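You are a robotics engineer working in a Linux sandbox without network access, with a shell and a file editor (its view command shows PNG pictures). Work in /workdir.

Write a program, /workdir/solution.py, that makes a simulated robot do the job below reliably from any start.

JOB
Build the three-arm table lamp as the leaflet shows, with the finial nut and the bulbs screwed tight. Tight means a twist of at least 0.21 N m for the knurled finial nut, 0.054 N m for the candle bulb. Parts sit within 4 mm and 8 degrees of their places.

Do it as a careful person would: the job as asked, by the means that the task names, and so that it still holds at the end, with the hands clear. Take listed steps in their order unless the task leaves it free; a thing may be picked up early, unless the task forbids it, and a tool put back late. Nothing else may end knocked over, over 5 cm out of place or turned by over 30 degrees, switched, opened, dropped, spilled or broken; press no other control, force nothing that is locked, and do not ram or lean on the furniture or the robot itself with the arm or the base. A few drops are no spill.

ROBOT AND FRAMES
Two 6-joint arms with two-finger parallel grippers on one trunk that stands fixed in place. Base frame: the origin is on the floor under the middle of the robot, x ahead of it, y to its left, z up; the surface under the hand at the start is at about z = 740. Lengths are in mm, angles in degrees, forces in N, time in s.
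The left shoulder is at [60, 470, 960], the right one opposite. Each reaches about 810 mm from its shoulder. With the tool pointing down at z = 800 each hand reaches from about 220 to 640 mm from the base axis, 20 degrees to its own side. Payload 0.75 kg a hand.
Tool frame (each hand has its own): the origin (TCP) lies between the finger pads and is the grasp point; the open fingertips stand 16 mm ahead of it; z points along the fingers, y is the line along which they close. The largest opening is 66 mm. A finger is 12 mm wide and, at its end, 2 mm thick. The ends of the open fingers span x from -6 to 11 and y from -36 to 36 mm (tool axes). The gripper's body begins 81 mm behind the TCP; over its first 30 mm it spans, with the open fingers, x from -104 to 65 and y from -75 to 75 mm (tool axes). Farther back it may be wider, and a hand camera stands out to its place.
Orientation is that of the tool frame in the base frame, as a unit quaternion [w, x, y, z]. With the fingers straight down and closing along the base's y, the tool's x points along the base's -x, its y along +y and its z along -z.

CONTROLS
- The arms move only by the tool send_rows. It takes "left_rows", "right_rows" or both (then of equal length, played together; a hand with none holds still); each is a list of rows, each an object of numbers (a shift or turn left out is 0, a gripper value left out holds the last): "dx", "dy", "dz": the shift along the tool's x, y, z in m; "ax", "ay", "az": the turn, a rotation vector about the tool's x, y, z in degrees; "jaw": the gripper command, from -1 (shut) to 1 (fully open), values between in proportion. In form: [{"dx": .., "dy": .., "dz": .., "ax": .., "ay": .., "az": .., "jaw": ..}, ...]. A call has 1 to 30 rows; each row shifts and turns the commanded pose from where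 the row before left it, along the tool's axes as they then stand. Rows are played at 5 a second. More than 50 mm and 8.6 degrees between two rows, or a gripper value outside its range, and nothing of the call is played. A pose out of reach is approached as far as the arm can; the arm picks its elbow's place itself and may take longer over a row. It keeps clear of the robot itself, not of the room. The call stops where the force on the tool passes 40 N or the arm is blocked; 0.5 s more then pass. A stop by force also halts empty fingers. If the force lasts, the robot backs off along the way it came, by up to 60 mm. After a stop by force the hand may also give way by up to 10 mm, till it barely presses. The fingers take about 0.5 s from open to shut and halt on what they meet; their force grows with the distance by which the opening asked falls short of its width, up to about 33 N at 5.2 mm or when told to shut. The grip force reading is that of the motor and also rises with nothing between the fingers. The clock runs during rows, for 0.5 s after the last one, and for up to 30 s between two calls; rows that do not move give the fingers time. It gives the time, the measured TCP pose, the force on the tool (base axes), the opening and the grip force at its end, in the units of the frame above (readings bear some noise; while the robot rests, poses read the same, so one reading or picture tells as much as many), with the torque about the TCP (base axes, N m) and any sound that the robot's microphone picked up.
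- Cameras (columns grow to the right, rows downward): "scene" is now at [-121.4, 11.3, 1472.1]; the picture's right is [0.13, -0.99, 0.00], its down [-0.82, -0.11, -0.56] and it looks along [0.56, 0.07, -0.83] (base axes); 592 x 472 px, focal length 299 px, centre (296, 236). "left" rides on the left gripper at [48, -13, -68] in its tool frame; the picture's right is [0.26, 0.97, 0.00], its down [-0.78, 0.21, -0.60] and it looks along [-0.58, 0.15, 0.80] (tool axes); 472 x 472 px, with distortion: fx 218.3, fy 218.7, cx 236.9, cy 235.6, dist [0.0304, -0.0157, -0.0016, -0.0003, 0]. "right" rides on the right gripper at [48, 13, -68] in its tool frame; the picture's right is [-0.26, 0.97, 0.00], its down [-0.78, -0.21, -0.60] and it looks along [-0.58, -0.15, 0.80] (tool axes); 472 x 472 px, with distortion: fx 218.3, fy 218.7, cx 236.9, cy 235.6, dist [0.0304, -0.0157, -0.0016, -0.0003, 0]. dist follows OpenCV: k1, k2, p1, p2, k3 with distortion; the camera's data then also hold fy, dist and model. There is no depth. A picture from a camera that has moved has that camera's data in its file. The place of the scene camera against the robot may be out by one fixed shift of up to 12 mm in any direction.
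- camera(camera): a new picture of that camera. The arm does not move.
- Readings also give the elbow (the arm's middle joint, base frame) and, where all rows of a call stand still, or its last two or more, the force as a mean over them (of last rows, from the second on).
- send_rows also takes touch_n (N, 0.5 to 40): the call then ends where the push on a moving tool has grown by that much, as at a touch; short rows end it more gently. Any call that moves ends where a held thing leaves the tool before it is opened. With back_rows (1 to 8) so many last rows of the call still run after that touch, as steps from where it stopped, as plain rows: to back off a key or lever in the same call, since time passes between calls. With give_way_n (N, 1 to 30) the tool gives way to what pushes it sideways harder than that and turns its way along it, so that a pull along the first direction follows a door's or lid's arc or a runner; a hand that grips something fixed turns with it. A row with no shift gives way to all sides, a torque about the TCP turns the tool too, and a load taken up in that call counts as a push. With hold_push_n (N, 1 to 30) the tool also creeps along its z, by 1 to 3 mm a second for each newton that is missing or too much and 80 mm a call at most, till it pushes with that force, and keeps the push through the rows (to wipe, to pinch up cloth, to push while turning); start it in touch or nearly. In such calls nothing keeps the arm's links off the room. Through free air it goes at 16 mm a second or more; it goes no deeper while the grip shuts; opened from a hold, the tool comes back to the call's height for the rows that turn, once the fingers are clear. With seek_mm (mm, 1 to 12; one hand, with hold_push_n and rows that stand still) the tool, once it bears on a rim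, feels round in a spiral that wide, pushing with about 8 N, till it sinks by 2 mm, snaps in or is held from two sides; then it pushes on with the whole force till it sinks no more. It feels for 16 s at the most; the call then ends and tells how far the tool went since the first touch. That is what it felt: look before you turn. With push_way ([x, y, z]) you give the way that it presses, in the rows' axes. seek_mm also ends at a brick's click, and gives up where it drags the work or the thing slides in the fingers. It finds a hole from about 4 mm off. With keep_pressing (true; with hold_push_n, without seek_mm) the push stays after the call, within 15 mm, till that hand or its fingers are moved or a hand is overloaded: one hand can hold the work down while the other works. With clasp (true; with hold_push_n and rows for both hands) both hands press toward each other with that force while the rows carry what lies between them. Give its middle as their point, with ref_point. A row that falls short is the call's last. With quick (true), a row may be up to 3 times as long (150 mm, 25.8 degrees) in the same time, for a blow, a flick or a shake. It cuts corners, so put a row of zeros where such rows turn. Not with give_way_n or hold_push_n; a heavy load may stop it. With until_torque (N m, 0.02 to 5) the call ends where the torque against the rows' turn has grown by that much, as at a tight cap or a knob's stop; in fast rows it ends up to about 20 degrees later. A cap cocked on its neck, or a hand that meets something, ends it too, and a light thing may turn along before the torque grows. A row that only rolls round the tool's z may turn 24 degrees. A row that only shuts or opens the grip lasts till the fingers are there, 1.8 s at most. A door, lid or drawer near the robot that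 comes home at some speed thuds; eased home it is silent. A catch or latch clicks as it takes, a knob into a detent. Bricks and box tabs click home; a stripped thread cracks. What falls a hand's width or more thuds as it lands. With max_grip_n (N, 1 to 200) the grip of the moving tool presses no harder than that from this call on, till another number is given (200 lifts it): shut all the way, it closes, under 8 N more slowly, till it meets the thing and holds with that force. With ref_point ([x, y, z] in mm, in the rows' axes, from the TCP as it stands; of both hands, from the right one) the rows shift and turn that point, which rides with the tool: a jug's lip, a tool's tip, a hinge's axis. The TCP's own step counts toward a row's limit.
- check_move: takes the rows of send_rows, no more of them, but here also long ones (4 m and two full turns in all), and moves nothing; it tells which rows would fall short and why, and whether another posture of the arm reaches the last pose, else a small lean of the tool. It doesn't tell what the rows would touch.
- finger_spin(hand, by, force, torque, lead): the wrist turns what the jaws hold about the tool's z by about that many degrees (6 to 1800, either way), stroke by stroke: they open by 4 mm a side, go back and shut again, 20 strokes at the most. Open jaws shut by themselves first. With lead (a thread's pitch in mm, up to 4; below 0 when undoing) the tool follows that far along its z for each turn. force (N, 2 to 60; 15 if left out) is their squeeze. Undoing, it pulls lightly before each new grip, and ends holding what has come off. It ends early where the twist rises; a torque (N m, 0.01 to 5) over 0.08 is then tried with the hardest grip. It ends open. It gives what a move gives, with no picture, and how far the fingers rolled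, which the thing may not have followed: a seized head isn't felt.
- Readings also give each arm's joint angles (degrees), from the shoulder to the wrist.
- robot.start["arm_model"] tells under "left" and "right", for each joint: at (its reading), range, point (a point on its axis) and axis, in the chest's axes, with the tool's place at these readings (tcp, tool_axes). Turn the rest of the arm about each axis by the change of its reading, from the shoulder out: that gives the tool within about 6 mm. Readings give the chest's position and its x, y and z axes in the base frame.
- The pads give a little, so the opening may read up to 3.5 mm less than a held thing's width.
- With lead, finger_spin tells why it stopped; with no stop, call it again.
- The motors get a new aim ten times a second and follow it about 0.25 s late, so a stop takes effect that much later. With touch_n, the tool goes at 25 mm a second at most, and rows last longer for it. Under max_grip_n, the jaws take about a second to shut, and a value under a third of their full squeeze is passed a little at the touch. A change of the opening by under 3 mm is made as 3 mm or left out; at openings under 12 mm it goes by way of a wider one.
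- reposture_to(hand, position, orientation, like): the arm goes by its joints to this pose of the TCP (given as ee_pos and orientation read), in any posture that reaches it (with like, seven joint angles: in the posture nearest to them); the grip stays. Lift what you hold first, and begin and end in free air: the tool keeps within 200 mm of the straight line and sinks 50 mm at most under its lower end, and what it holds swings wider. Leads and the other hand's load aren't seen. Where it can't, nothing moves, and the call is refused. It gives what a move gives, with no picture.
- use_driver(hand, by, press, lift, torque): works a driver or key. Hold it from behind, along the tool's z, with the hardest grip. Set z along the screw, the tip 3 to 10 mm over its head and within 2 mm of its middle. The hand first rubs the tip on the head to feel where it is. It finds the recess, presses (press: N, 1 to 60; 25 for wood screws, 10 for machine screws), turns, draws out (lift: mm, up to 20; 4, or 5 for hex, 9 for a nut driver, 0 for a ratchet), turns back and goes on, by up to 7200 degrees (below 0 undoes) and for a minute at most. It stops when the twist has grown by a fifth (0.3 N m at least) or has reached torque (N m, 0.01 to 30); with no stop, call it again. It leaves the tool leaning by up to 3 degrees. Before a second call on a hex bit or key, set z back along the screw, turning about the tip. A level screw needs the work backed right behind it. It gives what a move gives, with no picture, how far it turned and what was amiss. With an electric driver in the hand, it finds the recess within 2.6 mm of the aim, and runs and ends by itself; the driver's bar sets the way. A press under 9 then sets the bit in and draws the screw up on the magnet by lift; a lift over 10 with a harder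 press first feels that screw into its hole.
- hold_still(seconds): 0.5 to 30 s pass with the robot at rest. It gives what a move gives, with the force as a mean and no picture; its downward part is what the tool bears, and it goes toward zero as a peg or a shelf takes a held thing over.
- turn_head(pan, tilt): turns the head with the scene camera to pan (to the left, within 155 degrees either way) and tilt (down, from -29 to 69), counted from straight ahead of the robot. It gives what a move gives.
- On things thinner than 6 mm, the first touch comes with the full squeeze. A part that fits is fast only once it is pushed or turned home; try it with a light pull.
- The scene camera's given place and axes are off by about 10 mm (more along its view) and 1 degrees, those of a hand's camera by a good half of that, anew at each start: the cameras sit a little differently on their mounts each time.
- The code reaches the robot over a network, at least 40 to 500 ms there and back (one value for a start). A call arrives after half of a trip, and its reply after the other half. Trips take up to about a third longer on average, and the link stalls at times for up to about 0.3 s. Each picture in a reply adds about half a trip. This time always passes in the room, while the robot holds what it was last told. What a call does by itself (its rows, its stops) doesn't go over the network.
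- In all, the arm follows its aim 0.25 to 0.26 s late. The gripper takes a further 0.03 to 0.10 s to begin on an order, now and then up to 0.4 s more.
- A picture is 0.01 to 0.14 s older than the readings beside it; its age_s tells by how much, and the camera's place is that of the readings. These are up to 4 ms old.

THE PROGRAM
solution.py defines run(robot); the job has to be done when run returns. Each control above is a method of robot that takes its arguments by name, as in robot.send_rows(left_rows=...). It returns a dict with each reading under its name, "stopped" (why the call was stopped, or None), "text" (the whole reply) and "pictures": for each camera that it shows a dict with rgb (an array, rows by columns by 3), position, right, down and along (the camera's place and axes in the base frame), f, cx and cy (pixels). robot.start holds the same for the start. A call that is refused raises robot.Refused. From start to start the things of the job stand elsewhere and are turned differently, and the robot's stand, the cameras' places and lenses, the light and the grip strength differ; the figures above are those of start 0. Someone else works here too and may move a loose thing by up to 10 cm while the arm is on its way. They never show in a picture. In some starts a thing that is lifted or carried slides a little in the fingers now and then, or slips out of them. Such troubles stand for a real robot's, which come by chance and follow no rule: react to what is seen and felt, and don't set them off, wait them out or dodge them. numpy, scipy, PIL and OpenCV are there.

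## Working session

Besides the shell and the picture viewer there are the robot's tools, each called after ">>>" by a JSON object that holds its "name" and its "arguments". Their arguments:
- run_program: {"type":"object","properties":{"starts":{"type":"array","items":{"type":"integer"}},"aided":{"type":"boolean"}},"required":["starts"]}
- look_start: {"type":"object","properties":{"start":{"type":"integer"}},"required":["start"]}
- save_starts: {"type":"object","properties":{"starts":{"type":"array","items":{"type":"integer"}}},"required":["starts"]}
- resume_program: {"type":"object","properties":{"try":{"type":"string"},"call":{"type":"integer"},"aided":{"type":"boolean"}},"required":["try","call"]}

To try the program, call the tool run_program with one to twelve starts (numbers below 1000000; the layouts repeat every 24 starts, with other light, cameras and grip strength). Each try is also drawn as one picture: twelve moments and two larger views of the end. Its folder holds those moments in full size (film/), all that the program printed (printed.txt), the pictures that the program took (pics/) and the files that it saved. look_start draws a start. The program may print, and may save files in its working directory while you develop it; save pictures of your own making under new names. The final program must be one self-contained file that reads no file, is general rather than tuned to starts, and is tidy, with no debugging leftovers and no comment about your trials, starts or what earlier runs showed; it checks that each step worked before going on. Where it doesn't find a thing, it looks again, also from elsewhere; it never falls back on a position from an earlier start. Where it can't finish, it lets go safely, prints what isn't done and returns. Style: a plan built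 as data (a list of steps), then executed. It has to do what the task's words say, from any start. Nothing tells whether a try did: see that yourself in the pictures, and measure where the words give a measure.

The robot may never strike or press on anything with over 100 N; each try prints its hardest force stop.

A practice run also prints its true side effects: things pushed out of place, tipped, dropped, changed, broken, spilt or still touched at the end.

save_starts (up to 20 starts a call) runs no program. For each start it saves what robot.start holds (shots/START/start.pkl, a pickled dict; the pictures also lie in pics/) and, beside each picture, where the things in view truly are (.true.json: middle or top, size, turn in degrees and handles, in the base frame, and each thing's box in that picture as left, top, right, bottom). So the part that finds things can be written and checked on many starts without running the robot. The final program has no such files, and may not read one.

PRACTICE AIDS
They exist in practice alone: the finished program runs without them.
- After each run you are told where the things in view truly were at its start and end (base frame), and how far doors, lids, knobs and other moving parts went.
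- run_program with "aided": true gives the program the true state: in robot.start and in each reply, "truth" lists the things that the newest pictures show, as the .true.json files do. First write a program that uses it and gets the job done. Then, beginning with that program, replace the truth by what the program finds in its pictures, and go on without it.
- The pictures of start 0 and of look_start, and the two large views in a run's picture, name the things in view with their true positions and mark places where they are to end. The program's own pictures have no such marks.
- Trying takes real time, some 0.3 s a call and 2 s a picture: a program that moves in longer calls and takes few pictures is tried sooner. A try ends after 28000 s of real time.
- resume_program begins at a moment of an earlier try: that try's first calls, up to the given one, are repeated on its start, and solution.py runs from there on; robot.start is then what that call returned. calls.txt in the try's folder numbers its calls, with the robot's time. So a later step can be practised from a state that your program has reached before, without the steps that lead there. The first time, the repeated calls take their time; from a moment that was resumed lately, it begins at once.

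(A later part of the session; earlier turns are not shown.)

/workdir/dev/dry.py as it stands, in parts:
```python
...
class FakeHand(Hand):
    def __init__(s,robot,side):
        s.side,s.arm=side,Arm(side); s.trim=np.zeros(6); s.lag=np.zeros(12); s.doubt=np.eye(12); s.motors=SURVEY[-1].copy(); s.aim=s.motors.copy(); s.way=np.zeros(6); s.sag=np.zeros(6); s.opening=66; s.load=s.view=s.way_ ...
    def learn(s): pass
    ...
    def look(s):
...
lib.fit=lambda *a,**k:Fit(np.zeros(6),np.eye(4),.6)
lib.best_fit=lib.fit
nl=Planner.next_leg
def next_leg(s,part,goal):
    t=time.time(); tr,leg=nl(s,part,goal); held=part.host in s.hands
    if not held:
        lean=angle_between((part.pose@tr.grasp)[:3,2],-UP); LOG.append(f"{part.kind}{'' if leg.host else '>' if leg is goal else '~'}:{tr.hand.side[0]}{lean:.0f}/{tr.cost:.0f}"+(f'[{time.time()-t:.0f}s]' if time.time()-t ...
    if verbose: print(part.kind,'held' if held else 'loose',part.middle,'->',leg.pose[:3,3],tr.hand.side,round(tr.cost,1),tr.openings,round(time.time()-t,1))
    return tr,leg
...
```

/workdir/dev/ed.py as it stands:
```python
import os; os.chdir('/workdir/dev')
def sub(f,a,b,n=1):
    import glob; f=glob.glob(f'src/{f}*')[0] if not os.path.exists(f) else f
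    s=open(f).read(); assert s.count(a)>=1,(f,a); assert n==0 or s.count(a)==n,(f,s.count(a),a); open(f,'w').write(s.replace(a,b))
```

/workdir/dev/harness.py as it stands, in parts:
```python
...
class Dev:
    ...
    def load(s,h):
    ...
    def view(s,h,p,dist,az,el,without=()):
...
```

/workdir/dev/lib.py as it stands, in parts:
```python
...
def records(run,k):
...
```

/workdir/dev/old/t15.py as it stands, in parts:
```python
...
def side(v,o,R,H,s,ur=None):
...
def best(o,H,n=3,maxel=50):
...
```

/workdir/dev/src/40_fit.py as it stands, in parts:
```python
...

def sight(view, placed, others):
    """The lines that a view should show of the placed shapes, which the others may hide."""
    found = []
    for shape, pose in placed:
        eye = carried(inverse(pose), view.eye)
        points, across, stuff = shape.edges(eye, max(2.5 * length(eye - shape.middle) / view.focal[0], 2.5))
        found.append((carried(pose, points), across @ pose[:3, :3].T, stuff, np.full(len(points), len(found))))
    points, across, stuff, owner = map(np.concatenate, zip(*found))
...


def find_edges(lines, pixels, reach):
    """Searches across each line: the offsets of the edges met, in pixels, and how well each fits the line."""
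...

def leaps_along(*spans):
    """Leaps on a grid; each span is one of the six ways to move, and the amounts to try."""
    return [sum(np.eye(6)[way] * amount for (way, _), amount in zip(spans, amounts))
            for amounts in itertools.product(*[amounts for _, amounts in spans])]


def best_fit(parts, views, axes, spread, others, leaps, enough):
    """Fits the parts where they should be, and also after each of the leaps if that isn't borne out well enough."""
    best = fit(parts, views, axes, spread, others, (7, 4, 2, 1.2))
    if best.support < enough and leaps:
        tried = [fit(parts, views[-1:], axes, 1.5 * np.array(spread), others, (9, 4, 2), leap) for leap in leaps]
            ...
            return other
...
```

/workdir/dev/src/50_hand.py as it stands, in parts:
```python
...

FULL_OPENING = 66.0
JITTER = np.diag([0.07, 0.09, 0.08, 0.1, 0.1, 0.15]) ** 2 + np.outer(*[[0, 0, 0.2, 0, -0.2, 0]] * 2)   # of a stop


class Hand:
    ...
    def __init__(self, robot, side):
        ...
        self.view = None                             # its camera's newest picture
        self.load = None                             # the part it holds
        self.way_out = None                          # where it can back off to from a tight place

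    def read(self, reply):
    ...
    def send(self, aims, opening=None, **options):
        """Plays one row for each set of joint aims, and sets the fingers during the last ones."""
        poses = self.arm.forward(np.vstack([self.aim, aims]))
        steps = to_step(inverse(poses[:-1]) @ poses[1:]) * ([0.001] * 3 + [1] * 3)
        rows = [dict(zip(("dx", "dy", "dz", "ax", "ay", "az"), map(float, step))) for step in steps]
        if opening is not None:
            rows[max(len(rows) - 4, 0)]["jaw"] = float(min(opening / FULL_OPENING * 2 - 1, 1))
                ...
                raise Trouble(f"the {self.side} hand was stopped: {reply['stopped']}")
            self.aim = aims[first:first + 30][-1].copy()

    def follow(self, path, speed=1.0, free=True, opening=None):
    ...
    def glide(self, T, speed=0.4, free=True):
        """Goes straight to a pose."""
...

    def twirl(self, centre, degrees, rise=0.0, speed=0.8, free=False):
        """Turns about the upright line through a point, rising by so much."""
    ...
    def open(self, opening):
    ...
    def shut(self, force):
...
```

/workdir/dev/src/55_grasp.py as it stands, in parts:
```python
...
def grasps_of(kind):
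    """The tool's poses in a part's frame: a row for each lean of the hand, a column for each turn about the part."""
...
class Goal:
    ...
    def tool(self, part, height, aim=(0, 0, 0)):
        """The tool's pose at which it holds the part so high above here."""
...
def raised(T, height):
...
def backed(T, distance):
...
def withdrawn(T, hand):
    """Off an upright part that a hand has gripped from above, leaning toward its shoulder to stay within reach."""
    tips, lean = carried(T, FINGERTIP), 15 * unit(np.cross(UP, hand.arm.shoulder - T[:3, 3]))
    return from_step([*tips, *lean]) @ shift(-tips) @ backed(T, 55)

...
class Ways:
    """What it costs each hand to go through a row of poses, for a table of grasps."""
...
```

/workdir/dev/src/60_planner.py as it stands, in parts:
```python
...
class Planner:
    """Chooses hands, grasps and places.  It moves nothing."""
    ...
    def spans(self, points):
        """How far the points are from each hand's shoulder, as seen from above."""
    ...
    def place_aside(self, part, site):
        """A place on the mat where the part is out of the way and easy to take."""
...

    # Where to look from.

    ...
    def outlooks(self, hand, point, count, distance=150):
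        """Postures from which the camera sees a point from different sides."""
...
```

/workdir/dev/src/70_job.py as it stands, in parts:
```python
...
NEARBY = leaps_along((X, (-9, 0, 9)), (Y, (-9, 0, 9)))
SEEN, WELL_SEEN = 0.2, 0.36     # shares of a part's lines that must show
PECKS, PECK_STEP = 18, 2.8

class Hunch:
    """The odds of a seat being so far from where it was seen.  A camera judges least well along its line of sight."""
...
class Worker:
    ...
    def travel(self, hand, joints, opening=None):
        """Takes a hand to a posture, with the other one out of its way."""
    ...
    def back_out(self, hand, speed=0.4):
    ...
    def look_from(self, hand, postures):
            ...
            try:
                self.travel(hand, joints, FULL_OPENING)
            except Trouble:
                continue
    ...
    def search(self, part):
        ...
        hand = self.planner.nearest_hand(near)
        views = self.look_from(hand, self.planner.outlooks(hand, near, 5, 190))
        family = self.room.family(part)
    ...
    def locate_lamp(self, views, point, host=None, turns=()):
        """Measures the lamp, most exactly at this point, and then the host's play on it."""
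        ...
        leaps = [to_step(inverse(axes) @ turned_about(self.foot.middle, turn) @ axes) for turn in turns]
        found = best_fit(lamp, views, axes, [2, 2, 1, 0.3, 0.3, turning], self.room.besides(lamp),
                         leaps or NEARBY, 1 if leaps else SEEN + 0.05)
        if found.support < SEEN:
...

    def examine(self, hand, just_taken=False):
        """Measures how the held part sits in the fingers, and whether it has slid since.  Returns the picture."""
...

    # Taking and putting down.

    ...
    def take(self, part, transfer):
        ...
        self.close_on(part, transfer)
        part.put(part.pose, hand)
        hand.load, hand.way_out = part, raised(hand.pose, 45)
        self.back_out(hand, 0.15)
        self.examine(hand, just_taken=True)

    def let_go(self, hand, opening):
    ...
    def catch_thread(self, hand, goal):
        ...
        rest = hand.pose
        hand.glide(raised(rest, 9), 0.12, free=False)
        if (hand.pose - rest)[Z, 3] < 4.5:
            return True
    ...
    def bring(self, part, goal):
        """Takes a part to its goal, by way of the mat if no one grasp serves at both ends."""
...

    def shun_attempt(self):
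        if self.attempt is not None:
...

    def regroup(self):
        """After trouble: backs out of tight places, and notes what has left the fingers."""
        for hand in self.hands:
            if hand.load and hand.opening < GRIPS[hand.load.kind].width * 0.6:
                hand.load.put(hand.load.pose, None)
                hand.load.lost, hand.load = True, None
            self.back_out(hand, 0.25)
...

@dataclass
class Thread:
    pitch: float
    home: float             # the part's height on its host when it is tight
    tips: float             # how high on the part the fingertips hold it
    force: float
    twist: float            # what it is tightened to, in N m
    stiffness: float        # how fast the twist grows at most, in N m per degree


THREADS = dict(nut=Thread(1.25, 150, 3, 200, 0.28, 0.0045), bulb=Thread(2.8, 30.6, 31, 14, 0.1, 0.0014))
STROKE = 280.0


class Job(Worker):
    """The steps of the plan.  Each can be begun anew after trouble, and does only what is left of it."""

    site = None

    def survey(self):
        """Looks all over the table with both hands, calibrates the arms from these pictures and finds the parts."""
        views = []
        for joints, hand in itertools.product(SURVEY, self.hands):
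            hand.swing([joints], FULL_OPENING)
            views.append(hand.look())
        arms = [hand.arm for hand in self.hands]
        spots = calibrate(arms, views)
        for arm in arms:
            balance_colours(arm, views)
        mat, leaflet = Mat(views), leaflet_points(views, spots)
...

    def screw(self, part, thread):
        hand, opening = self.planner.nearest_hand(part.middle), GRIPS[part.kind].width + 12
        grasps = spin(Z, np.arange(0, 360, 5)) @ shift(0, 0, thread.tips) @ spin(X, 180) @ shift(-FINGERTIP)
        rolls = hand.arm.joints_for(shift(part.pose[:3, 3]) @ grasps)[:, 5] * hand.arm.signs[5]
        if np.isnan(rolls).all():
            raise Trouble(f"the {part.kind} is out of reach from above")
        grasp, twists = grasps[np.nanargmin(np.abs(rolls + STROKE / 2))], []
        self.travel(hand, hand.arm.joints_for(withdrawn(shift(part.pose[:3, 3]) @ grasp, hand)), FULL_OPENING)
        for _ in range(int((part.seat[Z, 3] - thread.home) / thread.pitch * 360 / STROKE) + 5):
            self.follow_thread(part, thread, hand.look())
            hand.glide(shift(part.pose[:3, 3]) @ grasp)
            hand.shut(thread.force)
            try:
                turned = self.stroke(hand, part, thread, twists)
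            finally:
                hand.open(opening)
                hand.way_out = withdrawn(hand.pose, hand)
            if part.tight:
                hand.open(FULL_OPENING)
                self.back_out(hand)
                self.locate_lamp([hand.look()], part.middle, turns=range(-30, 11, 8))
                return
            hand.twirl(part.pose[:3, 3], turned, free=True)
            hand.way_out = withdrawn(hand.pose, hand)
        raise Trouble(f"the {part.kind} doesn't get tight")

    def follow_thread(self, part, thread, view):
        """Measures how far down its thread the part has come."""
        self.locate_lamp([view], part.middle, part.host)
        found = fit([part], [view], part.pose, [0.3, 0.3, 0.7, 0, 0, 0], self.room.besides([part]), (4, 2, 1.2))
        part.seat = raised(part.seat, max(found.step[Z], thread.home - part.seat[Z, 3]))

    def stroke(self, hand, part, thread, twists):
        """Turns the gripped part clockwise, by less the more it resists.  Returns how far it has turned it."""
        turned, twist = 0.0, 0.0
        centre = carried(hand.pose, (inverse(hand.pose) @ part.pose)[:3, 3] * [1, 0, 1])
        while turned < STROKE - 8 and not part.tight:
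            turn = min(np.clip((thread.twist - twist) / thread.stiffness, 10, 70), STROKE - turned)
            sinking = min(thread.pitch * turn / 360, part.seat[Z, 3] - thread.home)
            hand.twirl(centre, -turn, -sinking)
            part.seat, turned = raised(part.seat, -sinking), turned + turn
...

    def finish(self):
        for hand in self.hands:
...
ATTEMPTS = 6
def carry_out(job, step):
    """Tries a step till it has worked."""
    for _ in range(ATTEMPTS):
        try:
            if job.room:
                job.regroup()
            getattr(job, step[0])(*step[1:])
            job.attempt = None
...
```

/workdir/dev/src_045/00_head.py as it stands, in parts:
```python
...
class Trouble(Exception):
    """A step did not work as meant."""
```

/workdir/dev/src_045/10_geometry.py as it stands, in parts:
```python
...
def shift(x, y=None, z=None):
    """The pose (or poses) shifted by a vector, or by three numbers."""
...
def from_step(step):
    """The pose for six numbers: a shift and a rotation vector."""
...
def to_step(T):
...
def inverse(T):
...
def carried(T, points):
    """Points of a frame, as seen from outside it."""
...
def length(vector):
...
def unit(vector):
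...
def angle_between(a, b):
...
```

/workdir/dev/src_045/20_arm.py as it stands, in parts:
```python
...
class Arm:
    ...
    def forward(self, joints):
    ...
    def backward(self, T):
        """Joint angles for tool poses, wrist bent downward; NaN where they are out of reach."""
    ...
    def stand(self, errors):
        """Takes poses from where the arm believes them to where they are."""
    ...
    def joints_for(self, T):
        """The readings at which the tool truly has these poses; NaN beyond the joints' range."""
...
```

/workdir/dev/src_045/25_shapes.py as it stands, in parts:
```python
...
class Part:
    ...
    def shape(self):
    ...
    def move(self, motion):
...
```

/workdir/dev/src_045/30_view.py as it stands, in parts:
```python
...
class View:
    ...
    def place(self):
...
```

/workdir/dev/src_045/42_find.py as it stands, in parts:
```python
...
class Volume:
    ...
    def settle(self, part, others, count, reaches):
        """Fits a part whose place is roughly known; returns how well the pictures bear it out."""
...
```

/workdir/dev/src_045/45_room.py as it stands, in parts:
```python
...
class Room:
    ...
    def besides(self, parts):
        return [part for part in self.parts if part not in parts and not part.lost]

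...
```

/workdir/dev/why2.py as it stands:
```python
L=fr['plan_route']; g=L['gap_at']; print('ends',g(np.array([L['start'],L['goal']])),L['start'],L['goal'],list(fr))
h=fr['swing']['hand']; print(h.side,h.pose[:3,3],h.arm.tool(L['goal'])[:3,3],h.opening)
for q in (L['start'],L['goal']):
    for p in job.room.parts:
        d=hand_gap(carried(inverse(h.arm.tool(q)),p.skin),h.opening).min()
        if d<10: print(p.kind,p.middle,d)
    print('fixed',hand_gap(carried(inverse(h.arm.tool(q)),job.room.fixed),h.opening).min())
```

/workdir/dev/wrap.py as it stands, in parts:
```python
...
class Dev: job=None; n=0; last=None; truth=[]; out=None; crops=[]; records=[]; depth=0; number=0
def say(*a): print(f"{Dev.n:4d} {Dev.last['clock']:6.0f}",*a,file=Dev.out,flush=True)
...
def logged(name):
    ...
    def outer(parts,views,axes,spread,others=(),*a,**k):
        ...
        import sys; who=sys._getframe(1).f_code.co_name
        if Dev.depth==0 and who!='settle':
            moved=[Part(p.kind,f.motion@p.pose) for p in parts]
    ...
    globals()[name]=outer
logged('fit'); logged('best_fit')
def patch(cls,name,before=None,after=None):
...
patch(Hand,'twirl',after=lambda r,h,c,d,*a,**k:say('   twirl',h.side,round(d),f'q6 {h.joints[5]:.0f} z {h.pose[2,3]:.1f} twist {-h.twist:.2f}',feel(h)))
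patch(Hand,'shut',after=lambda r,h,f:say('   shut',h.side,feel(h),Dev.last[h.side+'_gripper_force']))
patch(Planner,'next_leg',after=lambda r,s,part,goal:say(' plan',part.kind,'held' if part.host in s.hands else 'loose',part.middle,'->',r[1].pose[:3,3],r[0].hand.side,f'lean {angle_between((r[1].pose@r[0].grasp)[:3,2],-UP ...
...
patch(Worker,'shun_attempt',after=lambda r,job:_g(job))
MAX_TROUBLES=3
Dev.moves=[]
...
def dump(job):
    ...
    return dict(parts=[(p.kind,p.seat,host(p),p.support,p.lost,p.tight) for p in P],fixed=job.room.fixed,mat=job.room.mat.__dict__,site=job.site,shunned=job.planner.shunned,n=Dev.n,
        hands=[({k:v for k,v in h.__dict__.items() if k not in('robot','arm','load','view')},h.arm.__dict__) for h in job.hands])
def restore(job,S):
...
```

```bash
cd /workdir/dev; cp -r src src_049; cat > e1.py <<'E'
exec(open('ed.py').read())
sub('50','''        poses = self.arm.forward(np.vstack([self.aim, aims]))
        steps = to_step(inverse(poses[:-1]) @ poses[1:]) * ([0.001] * 3 + [1] * 3)
        rows = [dict(zip(("dx", "dy", "dz", "ax", "ay", "az"), map(float, step))) for step in steps]
''','''        commands, rows = [self.arm.forward(self.aim)], []
        for pose in self.arm.forward(aims):
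            step = np.round(to_step(inverse(commands[-1]) @ pose) / ROW_GRAIN) * ROW_GRAIN
            commands.append(commands[-1] @ from_step(step))
            rows.append(dict(zip(("dx", "dy", "dz", "ax", "ay", "az"), map(float, [*step[:3] / 1000, *step[3:]]))))
''')
sub('50','''            self.aim = aims[first:first + 30][-1].copy()
''','''            self.aim = self.arm.backward(commands[:first + 31][-1])
''')
sub('50','''FULL_OPENING = 66.0
''','''FULL_OPENING = 66.0
ROW_GRAIN = np.array([0.1, 0.1, 0.1, 0.01, 0.01, 0.01])     # the robot rounds its rows
''')
sub('50','''        self.load = None                             # the part it holds
''','''        self.load = self.tracing = None              # the part it holds, and how the camera saw it in the fingers
''')
sub('40','''def leaps_along(''','''class Tracing:
    """The edges that one picture showed of a held part.  It stands in for the part when later pictures are fitted."""

    def __init__(self, part, view, others):
        self.part, self.shape, self.middle, self.reach = part, self, part.shape.middle, part.shape.reach
        lines = sight(view, [(part.shape, part.pose)], [(other.shape, other.pose) for other in others], 1.2)
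        pixels = view.pixels(lines.points)
        places, worth = find_edges(lines, pixels, 2.5)
        worth = worth * np.exp(-0.5 * (places / 1.2) ** 2)
        pixels = pixels + np.take_along_axis(places, worth.argmax(1)[:, None], 1) * lines.normals
        rays, back, plain = view.rays(pixels), inverse(part.pose), worth.max(1) > 0.3
        points = carried(back, view.eye + rays * length(lines.points - view.eye)[:, None])
        across = unit(view.rays(pixels + lines.normals) - rays) @ back[:3, :3].T
        self.lines = points[plain], across[plain], np.full((plain.sum(), 2), NOTHING)

    @property
    def pose(self):
        return self.part.pose

    def edges(self, eye, spacing):
        return self.lines


def leaps_along(''')
sub('40','def sight(view, placed, others):','def sight(view, placed, others, spacing=2.5):')
sub('40','max(2.5 * length(eye - shape.middle) / view.focal[0], 2.5))','spacing * max(length(eye - shape.middle) / view.focal[0], 1))')
E
python3 e1.py; export OPENBLAS_NUM_THREADS=1; cat > t9.py <<'E'
from lib import *
LE=leaps_along((X, (-5, 0, 5)), (Z, (-5, 0, 5)), (4, (-14, 0, 14)))
for run in sys.argv[1:]:
    for f in sorted(glob.glob(f'/workdir/runs/{run}/fits_*.pkl'),key=lambda f:int(f.split('_')[-1][:-4])):
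        k=int(f.split('_')[-1][:-4])
        if k==0: continue
        m=None; line=''; lastn=None
        for r in records(run,k):
            if r['who'] in('locate','confirm'): 
                if line: print(run[:3],run[-1],k,line)
                m=None; line=''
            if r['who']!='examine' or r['V'] is None: continue
            v=r['V'][-1]; p=r['after'][0]
            if m is None or r['n']==lastn:
                part=Part(p.kind,p.pose); m=Tracing(part,v,r['O']); seat=inverse(v.tool)@p.pose; line=f"{p.kind} @{r['n']} n{len(m.lines[0])}:"; lastn=r['n']
            else:
                part.seat=v.tool@seat; axes=v.tool@shift(FINGERTIP-UP*GRIPS[p.kind].depth)
                s=fit([m],[v],axes,np.full(6,.1),r['O'],(1.2,)).support
                g=best_fit([m],[v],axes,[2.5,.5,2.5,1,5,1],r['O'],LE,.55)
                line+=f" {s:.2f}"+(f"({g.support:.2f} {g.step.round(1)})" if s<.55 or length(g.step[:3])>.6 or length(g.step[3:])>1.5 else '')
        if line: print(run[:3],run[-1],k,line)
E
ls /workdir/runs | tail -15; python3 t9.py 044_start3 044_start6 047_start3 048_start6 2>&1 | sed -E 's/ +/ /g' | cut -c1-330
```

```text
039_start0
040_start0
040_start3
041_start0
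042_start0
043_start0
044_start0
044_start3
044_start5
044_start6
045_start5
046_start0
047_start3
048_start6
049_start0
044 3 1 stem @80 n181: 0.84 0.83 0.84 0.78 0.47(0.72 [-1.3 -0.1 1. 0.3 -0.2 -0.9]) 0.59(0.72 [-1. -0. 0.7 0.3 0.9 -0.6]) 0.60(0.74 [-1.2 -0.1 1. 0.2 0.1 -0.8]) 0.51(0.71 [-0.6 -0. 0.4 0.2 1.5 -0.4]) 0.51(0.72 [-0.7 -0. 0.5 0.1 1.2 -0.3]) 0.50(0.75 [-0.4 0.2 0.2 0.1 2. -0.1])
044 3 2 bead @117 n23: 0.30(0.32 [ 0.1 -0.1 0.3 0.1 1.2 -0.1]) 0.31(0.32 [ 0.2 0. 0.1 0. 1.3 -0. ]) 0.30(0.32 [ 0.2 0. 0.1 0.1 1. -0.1]) 0.14(0.26 [-0. -0. 0.1 -0.1 3.9 0.1]) 0.18(0.27 [-0.1 0. 0.1 -0. 4.1 0. ]) 0.19(0.30 [ 0.3 0.1 0.1 0.2 9.4 -0.1]) 0.20(0.26 [-0.2 -0. 0.1 0. 3.7 -0. ]) 0.21(0.27 [-0.2 -0. 0.3 -0. 4.3 0. ]) 0.2
044 3 3 cover @167 n159: 0.91 0.90
044 3 4 sleeve @228 n176: 0.91 0.91
044 3 4 nut @249 n109: 0.82 0.71
044 3 4 nut @292 n99: 0.80 0.82
044 3 5 hub @312 n215: 0.86 0.88 0.88 0.87 0.87 0.83
044 3 6 arm @341 n129: 0.83 0.80 0.80 0.79 0.77
044 3 7 arm @366 n109: 0.70(0.77 [0.2 0.4 0.4 0.1 2. 0.1]) 0.63 0.66 0.65(0.72 [ 0.1 0.4 0.4 -0. 1.7 0.3]) 0.66
044 3 8 arm @392 n243: 0.30(0.78 [ 0.6 -0.1 0.4 -0.2 4.5 0.1]) 0.32(0.83 [ 0.7 -0. 0.2 0. 4.6 0.3]) 0.34(0.83 [ 0.7 -0.1 0.3 0.1 4.6 0.3]) 0.38(0.83 [ 0.4 -0.1 0.3 0.1 4.6 0.3]) 0.32(0.83 [ 0.4 -0.1 0.2 -0.3 4.9 0.3])
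044 6 1 stem @59 n202: 0.93 0.91 0.93 0.92 0.93 0.65(0.74 [ 0. -0.2 -0.9 0.4 -0.1 -0.4])
044 6 2 bead @87 n57: 0.92(0.74 [-0.3 -0.1 -0.4 0. -4.8 -0. ]) 0.95(0.76 [-0.3 -0.1 -0.4 -0.1 -4.6 0.1]) 0.93(0.76 [-0.3 -0.1 -0.4 -0.1 -4.5 0.1]) 0.94(0.76 [-0.3 -0.1 -0.4 -0.1 -4.5 0.1]) 0.95(0.78 [-0.5 -0. -0.5 -0.2 -4.4 0.2]) 0.38(0.61 [ 4.6 0.2 -4.5 0.7 0. -0.7])
044 6 3 cover @116 n156: 0.90 0.93
044 6 4 sleeve @176 n134: 0.90 0.81
044 6 4 sleeve @196 n168: 0.89 0.88
044 6 4 nut @217 n106: 0.89 0.72
044 6 5 hub @237 n278: 0.91 0.90 0.88 0.87 0.88 0.85
044 6 6 arm @265 n173: 0.73 0.71 0.70 0.72(0.72 [ 0. 0.2 0.5 -0.2 1.6 0. ]) 0.74
044 6 7 arm @290 n308: 0.85 0.84 0.81 0.83 0.75
044 6 8 arm @315 n277: 0.80 0.79 0.79 0.78 0.78
047 3 10 cover @420 n147: 0.74(0.83 [-0.6 -0.1 0.3 0.1 -0.7 -0.1]) 0.55(0.74 [-0.8 0.1 1.5 0.1 0.5 -0. ])
047 3 10 cover @440 n107: 0.87 0.90 0.89 0.90
047 3 11 nut @473 n60: 0.50(0.50 [ 0.1 0.1 -0.9 0.1 -1.3 -0. ]) 0.55(0.60 [ 0.1 0. -0.7 0.4 -0.9 -0. ]) 0.63 0.47(0.65 [-0. 0. -0.4 0.1 -4.4 0. ]) 0.43(0.60 [-0.3 -0.1 0.7 0.1 -3.4 0. ])
047 3 13 pan @666 n363: 0.92 0.91 0.91 0.36(0.86 [-0. 0. -0. -0. -3.1 0. ]) 0.33(0.84 [-0. -0. -0. 0. -3.3 0.1])
047 3 14 pan @699 n467: 0.89 0.90 0.91 0.90 0.88
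047 3 15 pan @731 n464: 0.87 0.86 0.86 0.86 0.82
047 3 16 sleeve @767 n168: 0.91 0.95 0.93 0.94 0.86
047 3 17 sleeve @794 n151: 0.98 0.94 0.94 0.96 0.97
047 3 18 sleeve @823 n139: 0.76 0.81 0.79 0.81 0.83
047 3 19 bulb @853 n108: 0.73 0.69 0.71 0.59(0.81 [-0.3 0.1 0.8 0.1 1.3 -0.2])
048 6 10 cover @341 n114: 0.81 0.85 0.87 0.86
048 6 11 nut @374 n134: 0.79 0.73 0.74
048 6 13 pan @500 n320: 0.94 0.94 0.94 0.93 0.83
048 6 14 pan @530 n316: 0.94 0.95 0.95 0.92 0.92
048 6 15 pan @559 n422: 0.92 0.92 0.92 0.88 0.91
048 6 16 sleeve @590 n192: 0.93 0.93 0.94 0.95 0.88
048 6 17 sleeve @621 n205: 0.97 0.93 0.92 0.90 0.91 0.90 0.90 0.89 0.90 0.88 0.89 0.90 0.88 0.91 0.91 0.90 0.91 0.90 0.90 0.90 0.90 0.87 0.89 0.89 0.88 0.90
```

```bash
cd /workdir/dev; for r in 047_start3 048_start6; do echo $r; grep -E "twirl|follow_thread|STEP 1[23]|TROUBLE|STOPPED|locate_lamp" /workdir/runs/$r/log.txt | awk '/STEP 12/{f=1} /STEP 13/{f=0} f' | sed -E 's/ +/ /g' | awk '{ if ($3=="twirl") { if ($5<0) printf "%s:%s(z%s F%s) ", $5,$11,$9,$NF==""?"":$(NF-2); } else if ($3=="follow_thread") printf "\n ft %s %s %s | ",$5,$6,$7; else if ($3=="locate_lamp") printf "[lamp %s]",$0~/sup/?substr($0,index($0,"["),34):""; else print }' | cut -c1-260; done
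```

```text
047_start3
 564 1307 STEP 12 tighten nut cpu 8
[lamp [ 0.8 -0.6 -0.1 -0.1 -0.4 0.0] sup]
 ft [-0.1 0.2 0.1 | -62:0.02(z924.9 F-4.6]) -62:0.06(z924.8 F0.3]) -58:0.03(z924.4 F-5.5]) -62:0.02(z924.4 F-6.2]) -36:0.06(z924.3 F-0.2]) [lamp [ 0.5 -1.3 -0.7 -0.1 -0.4 -1.9] su]
 ft [-0.1 0.0 0.2 | -62:0.05(z926.6 F0.5]) -59:0.04(z926.3 F0.5]) -62:0.04(z926.2 F-0.4]) -62:0.04(z925.7 F0.4]) -34:0.04(z925.9 F-0.4]) [lamp [ 0.1 -0.5 -0.5 -0.1 -0.4 0.0] sup]
 ft [-0.1 0.1 0.0 | -62:0.02(z925.5 F-0.1]) -65:0.05(z925.1 F0.8]) -59:0.07(z925.0 F-3.8]) -56:0.02(z924.8 F0.0]) -37:0.02(z924.7 F-0.8]) [lamp [-0.2 -0.2 -0.6 -0.1 -0.4 -0.0] su]
 ft [-0.2 -0.0 0.1 | -62:0.06(z924.5 F-0.6]) -56:0.00(z924.1 F2.3]) -69:0.06(z924.0 F-6.6]) -58:0.04(z923.8 F-4.7]) -34:0.04(z923.7 F-3.5]) [lamp [-0.2 -0.1 -0.9 -0.1 -0.4 -0.1] su]
 ft [-0.1 0.1 -0.0 | -62:-0.01(z921.1 F-0.5]) -70:0.04(z920.7 F-11.0]) -63:0.02(z920.5 F-6.6]) -67:0.02(z920.2 F-8.9]) -18:0.08(z920.2 F-3.2]) [lamp [-0.5 -0.6 -0.8 -0.1 -0.4 -0.3] su]
 ft [-0.1 0.0 0.0 | -62:0.02(z920.8 F0.0]) -65:0.01(z920.4 F-0.2]) -67:0.02(z920.3 F0.3]) -66:0.03(z920.2 F-1.0]) -19:0.03(z920.2 F-0.4]) [lamp [ 0.1 -0.7 -0.7 -0.1 -0.4 -0.3] su]
 ft [-0.2 0.1 -0.1 | -62:0.04(z918.8 F-0.8]) -61:0.00(z918.8 F0.4]) -69:0.03(z918.4 F-4.9]) -62:0.03(z918.2 F-3.0]) -26:0.04(z918.1 F-5.7]) [lamp [ 0.0 -1.2 -0.6 -0.2 -0.5 -1.4] su]
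 ft [-0.0 0.2 -0.3 | -62:0.03(z918.6 F-0.1]) -62:0.05(z918.3 F3.7]) -58:0.26(z918.0 F-7.0]) -12:0.16(z918.0 F-1.6]) -34:0.22(z918.3 F-6.9]) -22:0.32(z918.3 F-8.5]) [lamp [-0.9 -1.6 0.9 -0.2 -0.6 -3.8] sup]
048_start6
 393 871 STEP 12 tighten nut cpu 5
[lamp [-0.2 -0.6 0.2 0.2 -0.2 0.1] sup 0]
 ft [ 0.1 0.3 | -62:0.07(z923.3 F1.8]) -59:0.04(z922.9 F0.8]) -64:0.05(z922.8 F-1.8]) -62:0.06(z922.4 F-3.7]) -33:0.01(z922.3 F-3.8]) [lamp [ 0.2 0.2 -0.6 0.1 -0.1 -0.5] sup ]
 ft [-0.1 0.2 -0.1 | -62:-0.00(z922.5 F1.6]) -70:0.03(z922.1 F4.4]) -64:0.05(z922.0 F-4.1]) -62:0.04(z921.8 F-5.8]) -22:0.07(z921.8 F-6.7]) [lamp [ 0.1 -0.2 -0.5 0.1 -0.1 0.2] sup ]
 ft [-0.1 0.4 -0.0 | -62:0.03(z924.2 F2.0]) -66:0.08(z923.8 F1.7]) -54:0.04(z923.6 F0.6]) -63:0.02(z923.5 F0.7]) -35:0.03(z923.4 F-0.9]) [lamp [ 0.3 0.5 -0.3 0.1 -0.1 -0.3] sup ]
 ft [-0.1 0.2 -0.1 | -62:0.04(z921.2 F-0.9]) -62:0.06(z920.7 F-4.3]) -59:0.03(z920.4 F-3.0]) -66:0.03(z920.4 F-2.1]) -31:0.04(z920.4 F-4.7]) [lamp [-0.0 0.0 -0.3 0.1 -0.1 0.1] sup 0]
 ft [-0.1 0.3 -0.0 | -62:0.03(z922.2 F0.1]) -64:0.04(z921.8 F-0.2]) -63:0.06(z921.6 F0.3]) -58:0.09(z921.4 F-0.1]) -33:0.03(z921.2 F0.3]) [lamp [-0.4 0.0 -0.5 0.1 -0.1 0.1] sup 0]
 ft [-0.1 0.3 -0.1 | -62:-0.00(z919.6 F-0.5]) -70:0.02(z919.5 F-1.2]) -65:0.06(z919.2 F-1.4]) -57:0.02(z918.7 F-3.4]) -25:0.05(z919.0 F-2.5]) [lamp [ 0.0 0.1 -0.4 0.1 -0.1 -0.1] sup ]
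 ft [-0.0 0.2 -0.0 | -62:0.04(z919.6 F-0.2]) -62:0.10(z919.4 F-0.3]) -49:0.09(z919.0 F-1.2]) -51:0.07(z919.2 F-0.9]) -55:0.20(z918.9 F-5.2]) [lamp [-0.0 -0.1 -0.4 0.2 -0.2 -0.6] sup]
 ft [-0.1 0.5 0.1 | -62:0.13(z919.6 F0.5]) -42:0.07(z919.7 F0.3])  478 1172 STOPPED stopped in row 8 (right hand): the held thing left the tool; the commanded pose is now the measured one
 478 1172 TROUBLE the right hand was stopped: stopped in row 8 (right hand): the held thing left the tool; the commanded pose is now the measured one
[lamp [-0.7 -6.2 -0.4 -0.1 -0.1 -3.7] su]
 ft [-0.1 -0.2 0.1 | -62:0.20(z916.5 F-0.5]) -29:0.34(z916.5 F-0.4]) [lamp [-0.6 -1.3 -1.4 0.2 -0.4 -5.0] sup]
```

```bash
cd /workdir/dev; cat > e1.py <<'E'
exec(open('ed.py').read())
s=open('src/70_job.py').read()
a=s.index('    def examine(self, hand'); b=s.index('    # Taking and putting down.')
s=s[:a]+'''    def note_load(self, hand, view, spread):
        """Measures how the held part sits in the fingers, and notes how it looks there."""
        part, others = hand.load, self.room.besides([hand.load])
        part.move(fit([part], [view], hand.pose @ pinch(part), visible(part) * spread, others, (5, 2.5, 1.2)).motion)
        hand.tracing = Tracing(part, view, others)

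    def examine(self, hand):
        """Looks whether the held part has slid in the fingers, and how far.  Returns the picture."""
        part, view = hand.load, hand.look()
        if hand.opening < GRIPS[part.kind].width * 0.6:
            raise Trouble(f"the {part.kind} has left the fingers")
        axes, others, unmoved = hand.pose @ pinch(part), self.room.besides([part]), hand.tracing.kept(view)
        if unmoved < 0.7:
            spread, leaps = visible(part) * [2.5, 0.5, 2.5, 1, 5, 1], visible(part) * SLIDES
            found = best_fit([hand.tracing], [view], axes, spread, others, leaps, 0.6 * hand.tracing.support)
            if found.support / hand.tracing.support < 0.4 > unmoved:
                found = best_fit([part], [view], axes, spread, others, leaps, 1)
            elif found.support / hand.tracing.support < unmoved + 0.1:
                return view
            part.move(found.motion)
            self.note_load(hand, view, 0.25 * np.abs(found.step))
        return view

'''+s[b:]
open('src/70_job.py','w').write(s)
sub('70','''        part.put(part.pose, hand)
        hand.load, hand.way_out = part, raised(hand.pose, 45)
        self.back_out(hand, 0.15)
        self.examine(hand, just_taken=True)
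''','''        miss = to_step(inverse(hand.pose @ pinch(part)) @ part.pose @ transfer.grasp @ pinch(part))
        centred = from_step(miss * [1, 0, 1, 0, 1, 0])      # the fingers have pushed it to their middle
        part.seat, part.host = pinch(part) @ centred @ inverse(transfer.grasp @ pinch(part)), hand
        hand.load, hand.way_out = part, raised(hand.pose, 45)
        self.note_load(hand, hand.look(), [0.7, 0.4, 0.7, 0.7, 1.5, 0.7])
        self.back_out(hand, 0.15)
        self.examine(hand)
''')
sub('70','''SEEN, WELL_SEEN =''','''SLIDES = leaps_along((X, (-5, 0, 5)), (Z, (-5, 0, 5)), (4, (-14, 0, 14)))
SEEN, WELL_SEEN =''')
sub('70','''class Hunch:''','''def pinch(part):
    """The frame in the tool at which the fingers grip a part."""
    return shift(FINGERTIP - UP * GRIPS[part.kind].depth)


def visible(part):
    """Which of the six ways to move show in a picture; a ball's tilt doesn't."""
    return np.array([1, 1, 1] + [part.kind != "bead"] * 3)


class Hunch:''')
sub('40','''    return [sum(np.eye(6)[way] * amount for (way, _), amount in zip(spans, amounts))
            for amounts in itertools.product(*[amounts for _, amounts in spans])]''','''    ways, amounts = zip(*spans)
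    return np.array(list(itertools.product(*amounts))) @ np.eye(6)[list(ways)]''')
sub('40','if best.support < enough and leaps:','if best.support < enough:')
sub('40','''        self.lines = points[plain], across[plain], np.full((plain.sum(), 2), NOTHING)
''','''        self.lines = points[plain], across[plain], np.full((plain.sum(), 2), NOTHING)
        self.support = 1.0
        self.support = max(self.kept(view), 0.05)
''')
sub('40','''    def edges(self, eye, spacing):
        return self.lines
''','''    def edges(self, eye, spacing):
        return self.lines

    def kept(self, view):
        """The share of the edges that a picture shows in the same place."""
        return fit([self], [view], self.pose, np.full(6, 0.1), reaches=[1.2]).support / self.support
''')
sub('70','''                self.travel(hand, joints, FULL_OPENING)
            except Trouble:''','''                self.travel(hand, joints, None if hand.load else FULL_OPENING)
            except Trouble:''')
sub('70','self.planner.outlooks(hand, near, 5, 190))','self.planner.outlooks(hand, near, 5, 290 if part is self.foot else 190))')
sub('45','if part not in parts and not part.lost]','if part not in parts and (part.kind == "foot" or not part.lost)]')
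sub('70','''        hand.glide(raised(rest, 9), 0.12, free=False)
        if (hand.pose - rest)[Z, 3] < 4.5:''','''        hand.glide(raised(rest, 7.5), 0.12, free=False)
        if (hand.pose - rest)[Z, 3] < 3.2:''')
sub('70','''    def regroup(self):
        """After trouble: backs out of tight places, and notes what has left the fingers."""''','''    def regroup(self):
        """After trouble: backs out of tight places, and finds what has left the fingers or its place."""''')
sub('70','''    def shun_attempt(self):''','''    def unload(self):
        """Puts down what the hands hold, to be taken anew.  An arm would not stand."""
        for part in [hand.load for hand in self.hands if hand.load and hand.load.kind != "arm"]:
            self.bring(part, self.planner.place_aside(part, self.foot.pose[:3, 3]))

    def shun_attempt(self):''')
sub('70','''    for _ in range(ATTEMPTS):
        try:
            if job.room:
                job.regroup()
''','''    for attempt in range(ATTEMPTS):
        try:
            if job.room:
                job.regroup()
            if attempt % 2:
                job.unload()
''')
sub('70','''        for hand in self.hands:
            if hand.load:
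                self.bring(hand.load, self.planner.place_aside(hand.load, self.foot.pose[:3, 3]))
        self.finish()''','''        self.unload()
        self.finish()''')
# screwing
s=open('src/70_job.py').read()
a=s.index('    def screw(self'); b=s.index('    def finish(self')
s=s[:a]+'''    def screw(self, part, thread):
        hand, grasp, arc = self.planner.stroke(part)
        twists, hard_strokes = Twists(thread), 0
        self.travel(hand, hand.arm.joints_for(withdrawn(shift(part.pose[:3, 3]) @ grasp, hand)), FULL_OPENING)
        hand.way_out = hand.pose
        self.follow_thread(part, thread, hand.look())
        hand.glide(shift(part.pose[:3, 3] + 4 * UP) @ grasp)
        for _ in range(int((part.seat[Z, 3] - thread.home) / thread.pitch * 360 / arc) + 7):
            self.follow_thread(part, thread, hand.look())
            hand.settle(shift(part.pose[:3, 3]) @ grasp)
            hand.shut(thread.force)
            try:
                turned = self.stroke(hand, part, twists, arc)
            finally:
                hand.open(GRIPS[part.kind].width + 14)
                hand.way_out = withdrawn(hand.pose, hand)
            hard_strokes += twists.resists()
            if twists.most > thread.twist or hard_strokes > 3:
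                break
            hand.twirl(part.pose[:3, 3], turned, free=True)
            hand.way_out = withdrawn(hand.pose, hand)
        hand.open(FULL_OPENING)
        self.back_out(hand)
        self.follow_thread(part, thread, hand.look())
        part.tight = twists.most > thread.least and part.seat[Z, 3] < thread.home + 2
        if not part.tight:
            raise Trouble(f"the {part.kind} doesn't get tight")

    def follow_thread(self, part, thread, view):
        """Measures how far down its thread the part has come."""
        self.locate_lamp([view], part.middle, part.host, turns=(-20, -10))
        found = fit([part], [view], part.pose, [0.3, 0.3, 0.7, 0, 0, 0], self.room.besides([part]), (4, 2, 1.2))
        part.seat = raised(part.seat, max(found.step[Z], thread.home - part.seat[Z, 3]))

    def stroke(self, hand, part, twists, arc):
        """Turns the gripped part clockwise, by less the more it resists.  Returns how far it has turned it."""
        turned, hard_steps, thread = 0.0, 0, twists.thread
        if abs(hand.opening - GRIPS[part.kind].width) > 5:
            raise Trouble(f"the fingers didn't close on the {part.kind}")
        centre = carried(hand.pose, (inverse(hand.pose) @ part.pose @ [0, 0, GRIPS[part.kind].height, 1])[:3] * [1, 0, 1])
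        while turned < arc - 8 and hard_steps < 3 and twists.most <= thread.twist:
            turn = min(np.clip((thread.twist - twists.most) / thread.stiffness, 14, 70), arc - turned)
            sinking = min(thread.pitch * turn / 360, part.seat[Z, 3] - thread.home)
            hard_steps += twists.resists()
            hand.twirl(centre, -turn, -sinking - 2 * twists.resists())
            part.seat, turned = raised(part.seat, -sinking), turned + turn
            twists.note(-hand.twist, part.seat[Z, 3] < thread.home + 2)
        return turned

'''+s[b:]
a=s.index('@dataclass\nclass Thread'); b=s.index('class Job(')
s=s[:a]+'''@dataclass
class Thread:
    pitch: float
    home: float             # the part's height on its host when it is tight
    force: float
    twist: float            # what it is tightened to, in N m
    least: float            # what will do where the fingers slip before that
    stiffness: float        # how fast the twist grows at most, in N m per degree


THREADS = dict(nut=Thread(1.25, 150, 200, 0.28, 0.225, 0.0045), bulb=Thread(2.8, 30.6, 16, 0.115, 0.075, 0.0016))


class Twists:
    """Keeps count of the greatest twist on a part near its home, beyond the wrist's own friction."""

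    def __init__(self, thread):
        self.thread, self.readings, self.most = thread, [0.04], 0.0

    def note(self, reading, near_home):
        self.readings.append(reading)
        if near_home:
            self.most = max(self.most, reading - min(np.median(self.readings), 0.05))

    def resists(self):
        return int(self.most > 0.55 * self.thread.twist)


'''+s[b:]
open('src/70_job.py','w').write(s)
sub('50','''    def twirl(''','''    def settle(self, T):
        """Goes to a pose close by, and corrects what it misses."""
        for _ in range(3):
            if length((self.pose - T)[:3, 3]) > 1.2:
                self.glide(T, 0.2, free=False)

    def twirl(''')
sub('55','''    tips, lean = carried(T, FINGERTIP), 15 * unit(np.cross(UP, hand.arm.shoulder - T[:3, 3]))
    return from_step([*tips, *lean]) @ shift(-tips) @ backed(T, 55)''','''    tips, lean = carried(T, FINGERTIP), 15 * unit(np.cross(UP, hand.arm.shoulder - T[..., :3, 3]))
    return from_step(np.concatenate([tips, lean], -1)) @ shift(-tips) @ backed(T, 55)''')
sub('60','''    # Where to look from.''','''    def stroke(self, part):
        """The best clockwise stroke on an upright part: the hand, the grasp that begins it, and its arc."""
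        grasps, obstacles, options = grasps_of(part.kind), self.room.obstacles([part]), []
        grasps = grasps[grasps[:, 0, Z, Z] < -0.85]
        T, counts = shift(part.pose[:3, 3]) @ grasps, np.arange(1, 29)
        runs = (np.arange(len(SPINS))[:, None] - np.r_[0, counts]) % len(SPINS)
        for hand in self.hands:
            ways = Ways([hand], [(T, 7), (withdrawn(T, hand), 0)], GRIPS[part.kind].width, obstacles, 0.8, [])
            for row, joints in enumerate(ways.joints[hand][:, :, 0]):
                costs = ways.costs(hand, row)[0][runs]
                smooth = np.abs(np.diff(joints[runs], axis=1)).max(-1) < 40
                costs = np.maximum.accumulate(np.where(smooth, np.maximum(costs[:, 1:], costs[:, :1]), np.inf), 1) + 400 / counts
                first, count = np.unravel_index(costs.argmin(), costs.shape)
                options.append((costs.min(), hand, grasps[row, first], SPINS[counts[count]]))
        cost, *best = min(options, key=lambda option: option[0])
        if cost > 150:
            raise Trouble(f"no hand can turn the {part.kind}")
        return best

    # Where to look from.''')
sub('70','''        found = best_fit(lamp, views, axes, [2, 2, 1, 0.3, 0.3, turning], self.room.besides(lamp),
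                         leaps or NEARBY, 1 if leaps else SEEN + 0.05)''','''        found = best_fit(lamp, views, axes, [2, 2, 1, 0.3, 0.3, turning], self.room.besides(lamp),
                         [*leaps, *NEARBY], WELL_SEEN + 0.05 if leaps else SEEN + 0.05)''')
sub('wrap.py',"logged('fit'); logged('best_fit')","logged('fit'); logged('best_fit'); Tracing.kind='tracing'")
sub('wrap.py',"if Dev.depth==0 and who!='settle':","if Dev.depth==0 and who not in('settle','kept'):\n            parts=[getattr(p,'part',p) for p in parts]")
sub('wrap.py',"patch(Hand,'shut',","patch(Tracing,'kept',after=lambda r,s,v:say('   kept',s.part.kind,f'{r:.2f}',len(s.lines[0])))\npatch(Planner,'stroke',after=lambda r,s,p:say(' stroke',p.kind,r[0].side,f'lean {angle_between(r[1][:3,2],-UP):.0f} arc',r[2],'span',s.spans(p.middle)))\npatch(Hand,'shut',")
sub('wrap.py',"if k not in('robot','arm','load','view')","if k not in('robot','arm','load','view','tracing')")
sub('dry.py',"s.load=s.view=","s.load=s.tracing=s.view=")
sub('dry.py',"lib.best_fit=lib.fit","lib.best_fit=lib.fit\nWorker.note_load=lambda *a:None\nWorker.examine=lambda s,h:h.look()\nps=Planner.stroke\ndef pstroke(s,p):\n    r=ps(s,p); LOG.append(f'stroke:{r[0].side[0]}{angle_between(r[1][:3,2],-UP):.0f}/{r[2]}'); return r\nPlanner.stroke=pstroke")
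E
python3 e1.py; export OPENBLAS_NUM_THREADS=1; python3 dry.py a.png 0 3 21 2>&1 | cut -c1-900
```

```text
Traceback (most recent call last):
  File "/workdir/dev/dry.py", line 45, in <module>
    try: job.regroup(); getattr(job,step[0])(*step[1:])
                        ~~~~~~~~~~~~~~~~~~~~^^^^^^^^^^^
  File "/workdir/dev/src/70_job.py", line 439, in tighten
    self.screw(part, THREADS[kind])
    ~~~~~~~~~~^^^^^^^^^^^^^^^^^^^^^
  File "/workdir/dev/src/70_job.py", line 442, in screw
    hand, grasp, arc = self.planner.stroke(part)
                       ~~~~~~~~~~~~~~~~~~~^^^^^^
  File "/workdir/dev/dry.py", line 22, in pstroke
    r=ps(s,p); LOG.append(f'stroke:{r[0].side[0]}{angle_between(r[1][:3,2],-UP):.0f}/{r[2]}'); return r
  File "/workdir/dev/src/60_planner.py", line 237, in stroke
    ways = Ways([hand], [(T, 7), (withdrawn(T, hand), 0)], GRIPS[part.kind].width, obstacles, 0.8, [])
                                  ~~~~~~~~~^^^^^^^^^
  File "/workdir/dev/src/55_grasp.py", line 69, in withdrawn
    return from_step(np.concatenate([tips, lean], -1)) @ shift(-tips) @ backed(T, 55)
           ~~~~~~~~~^^^^^^^^^^^^^^^^^^^^^^^^^^^^^^^^^^
  File "/workdir/dev/src/10_geometry.py", line 31, in from_step
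    T[..., :3, :3] = Rotation.from_rotvec(step[..., 3:], degrees=True).as_matrix()
                     ~~~~~~~~~~~~~~~~~~~~^^^^^^^^^^^^^^^^^^^^^^^^^^^^^
  File "scipy/spatial/transform/_rotation.pyx", line 1280, in scipy.spatial.transform._rotation.Rotation.from_rotvec
ValueError: Expected `rot_vec` to have shape (3,) or (N, 3), got (9, 36, 3)
```

```bash
cd /workdir/dev; cat > e1.py <<'E'
exec(open('ed.py').read())
sub('10','''Rotation.from_rotvec(step[..., 3:], degrees=True).as_matrix()''','''Rotation.from_rotvec(step[..., 3:].reshape(-1, 3), degrees=True).as_matrix().reshape(T[..., :3, :3].shape)''')
E
python3 e1.py; export OPENBLAS_NUM_THREADS=1; python3 dry.py a.png 0 3 21 2>&1 | cut -c1-900
```

```text
0 [522. -43.] -> [ 386. -116.] cpu 24 sim 1957 pics 277 stem:r45/5 bead:r23/3 cover>:l15/10 shove-foot0 nut~:l38/11 nut>:r0/4 hub:l37/4 arm:r1/7 arm:r6/9 arm:r6/10 cover:l30/8 nut:r0/2 stroke:r0/280 pan:l52/11 pan:l45/7 pan:l15/3 sleeve:r30/5 sleeve:l45/7 sleeve:l23/3 bulb:r39/7 stroke:r0/280 bulb:r20/11 stroke:r0/280 bulb:r11/8 stroke:r0/280 shade:l74/9 shade:l59/7 shade:l21/3
3 [537. -41.] -> [386. -50.] cpu 18 sim 1973 pics 277 stem:r45/5 bead:r30/4 cover>:l15/5 shove-foot0 nut~:l38/11 nut>:r23/9 hub:l15/2 arm:r1/4 arm:r1/5 arm:r11/6 cover:l23/6 nut:r0/2 stroke:r0/280 pan:l53/8 pan:l15/2 pan:l0/0 sleeve:l15/2 sleeve:r15/2 sleeve:l45/12 bulb:r3/3 stroke:l0/280 bulb:r3/4 stroke:r0/280 bulb:r19/6 stroke:r0/280 shade:l38/5 shade:l29/4 shade:l14/2
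21 [567. -47.] -> [ 416. -128.] cpu 33 sim 1756 pics 256 stem:r45/7 bead:r45/9 cover>:r0/7 sleeve>:r37/4 sleeve>:r8/1 shove-foot0 nut~:l23/6 nut>:r0/5 hub:l45/6 arm:r1/5 arm:r6/6 shove-hub30 arm:r31/16 shove-hub-30 cover:r8/5 nut:r0/2 stroke:r0/280 pan~:l30/9 pan:r15/32 pan:l53/7 pan:l15/2 sleeve:r0/0 sleeve:l52/7 sleeve:l23/3 bulb:r2/4 stroke:r0/280 bulb:r39/7 stroke:r0/280 FAIL ('mount', 'bulb', 3) no way to bring the bulb to its place
```

```bash
cd /workdir/dev; sed -i 's/^MAX_TROUBLES=3/MAX_TROUBLES=6/' wrap.py; python3 build.py dev; df -h /workdir | tail -1; du -sh /workdir/runs; du -sh /workdir/runs/047_start3/*/
```

```text
/dev/vda        252G  3.9G   78G   5% /
2.2G	/workdir/runs
2.3M	/workdir/runs/047_start3/film/
30M	/workdir/runs/047_start3/pics/
31M	/workdir/runs/047_start3/views/
```

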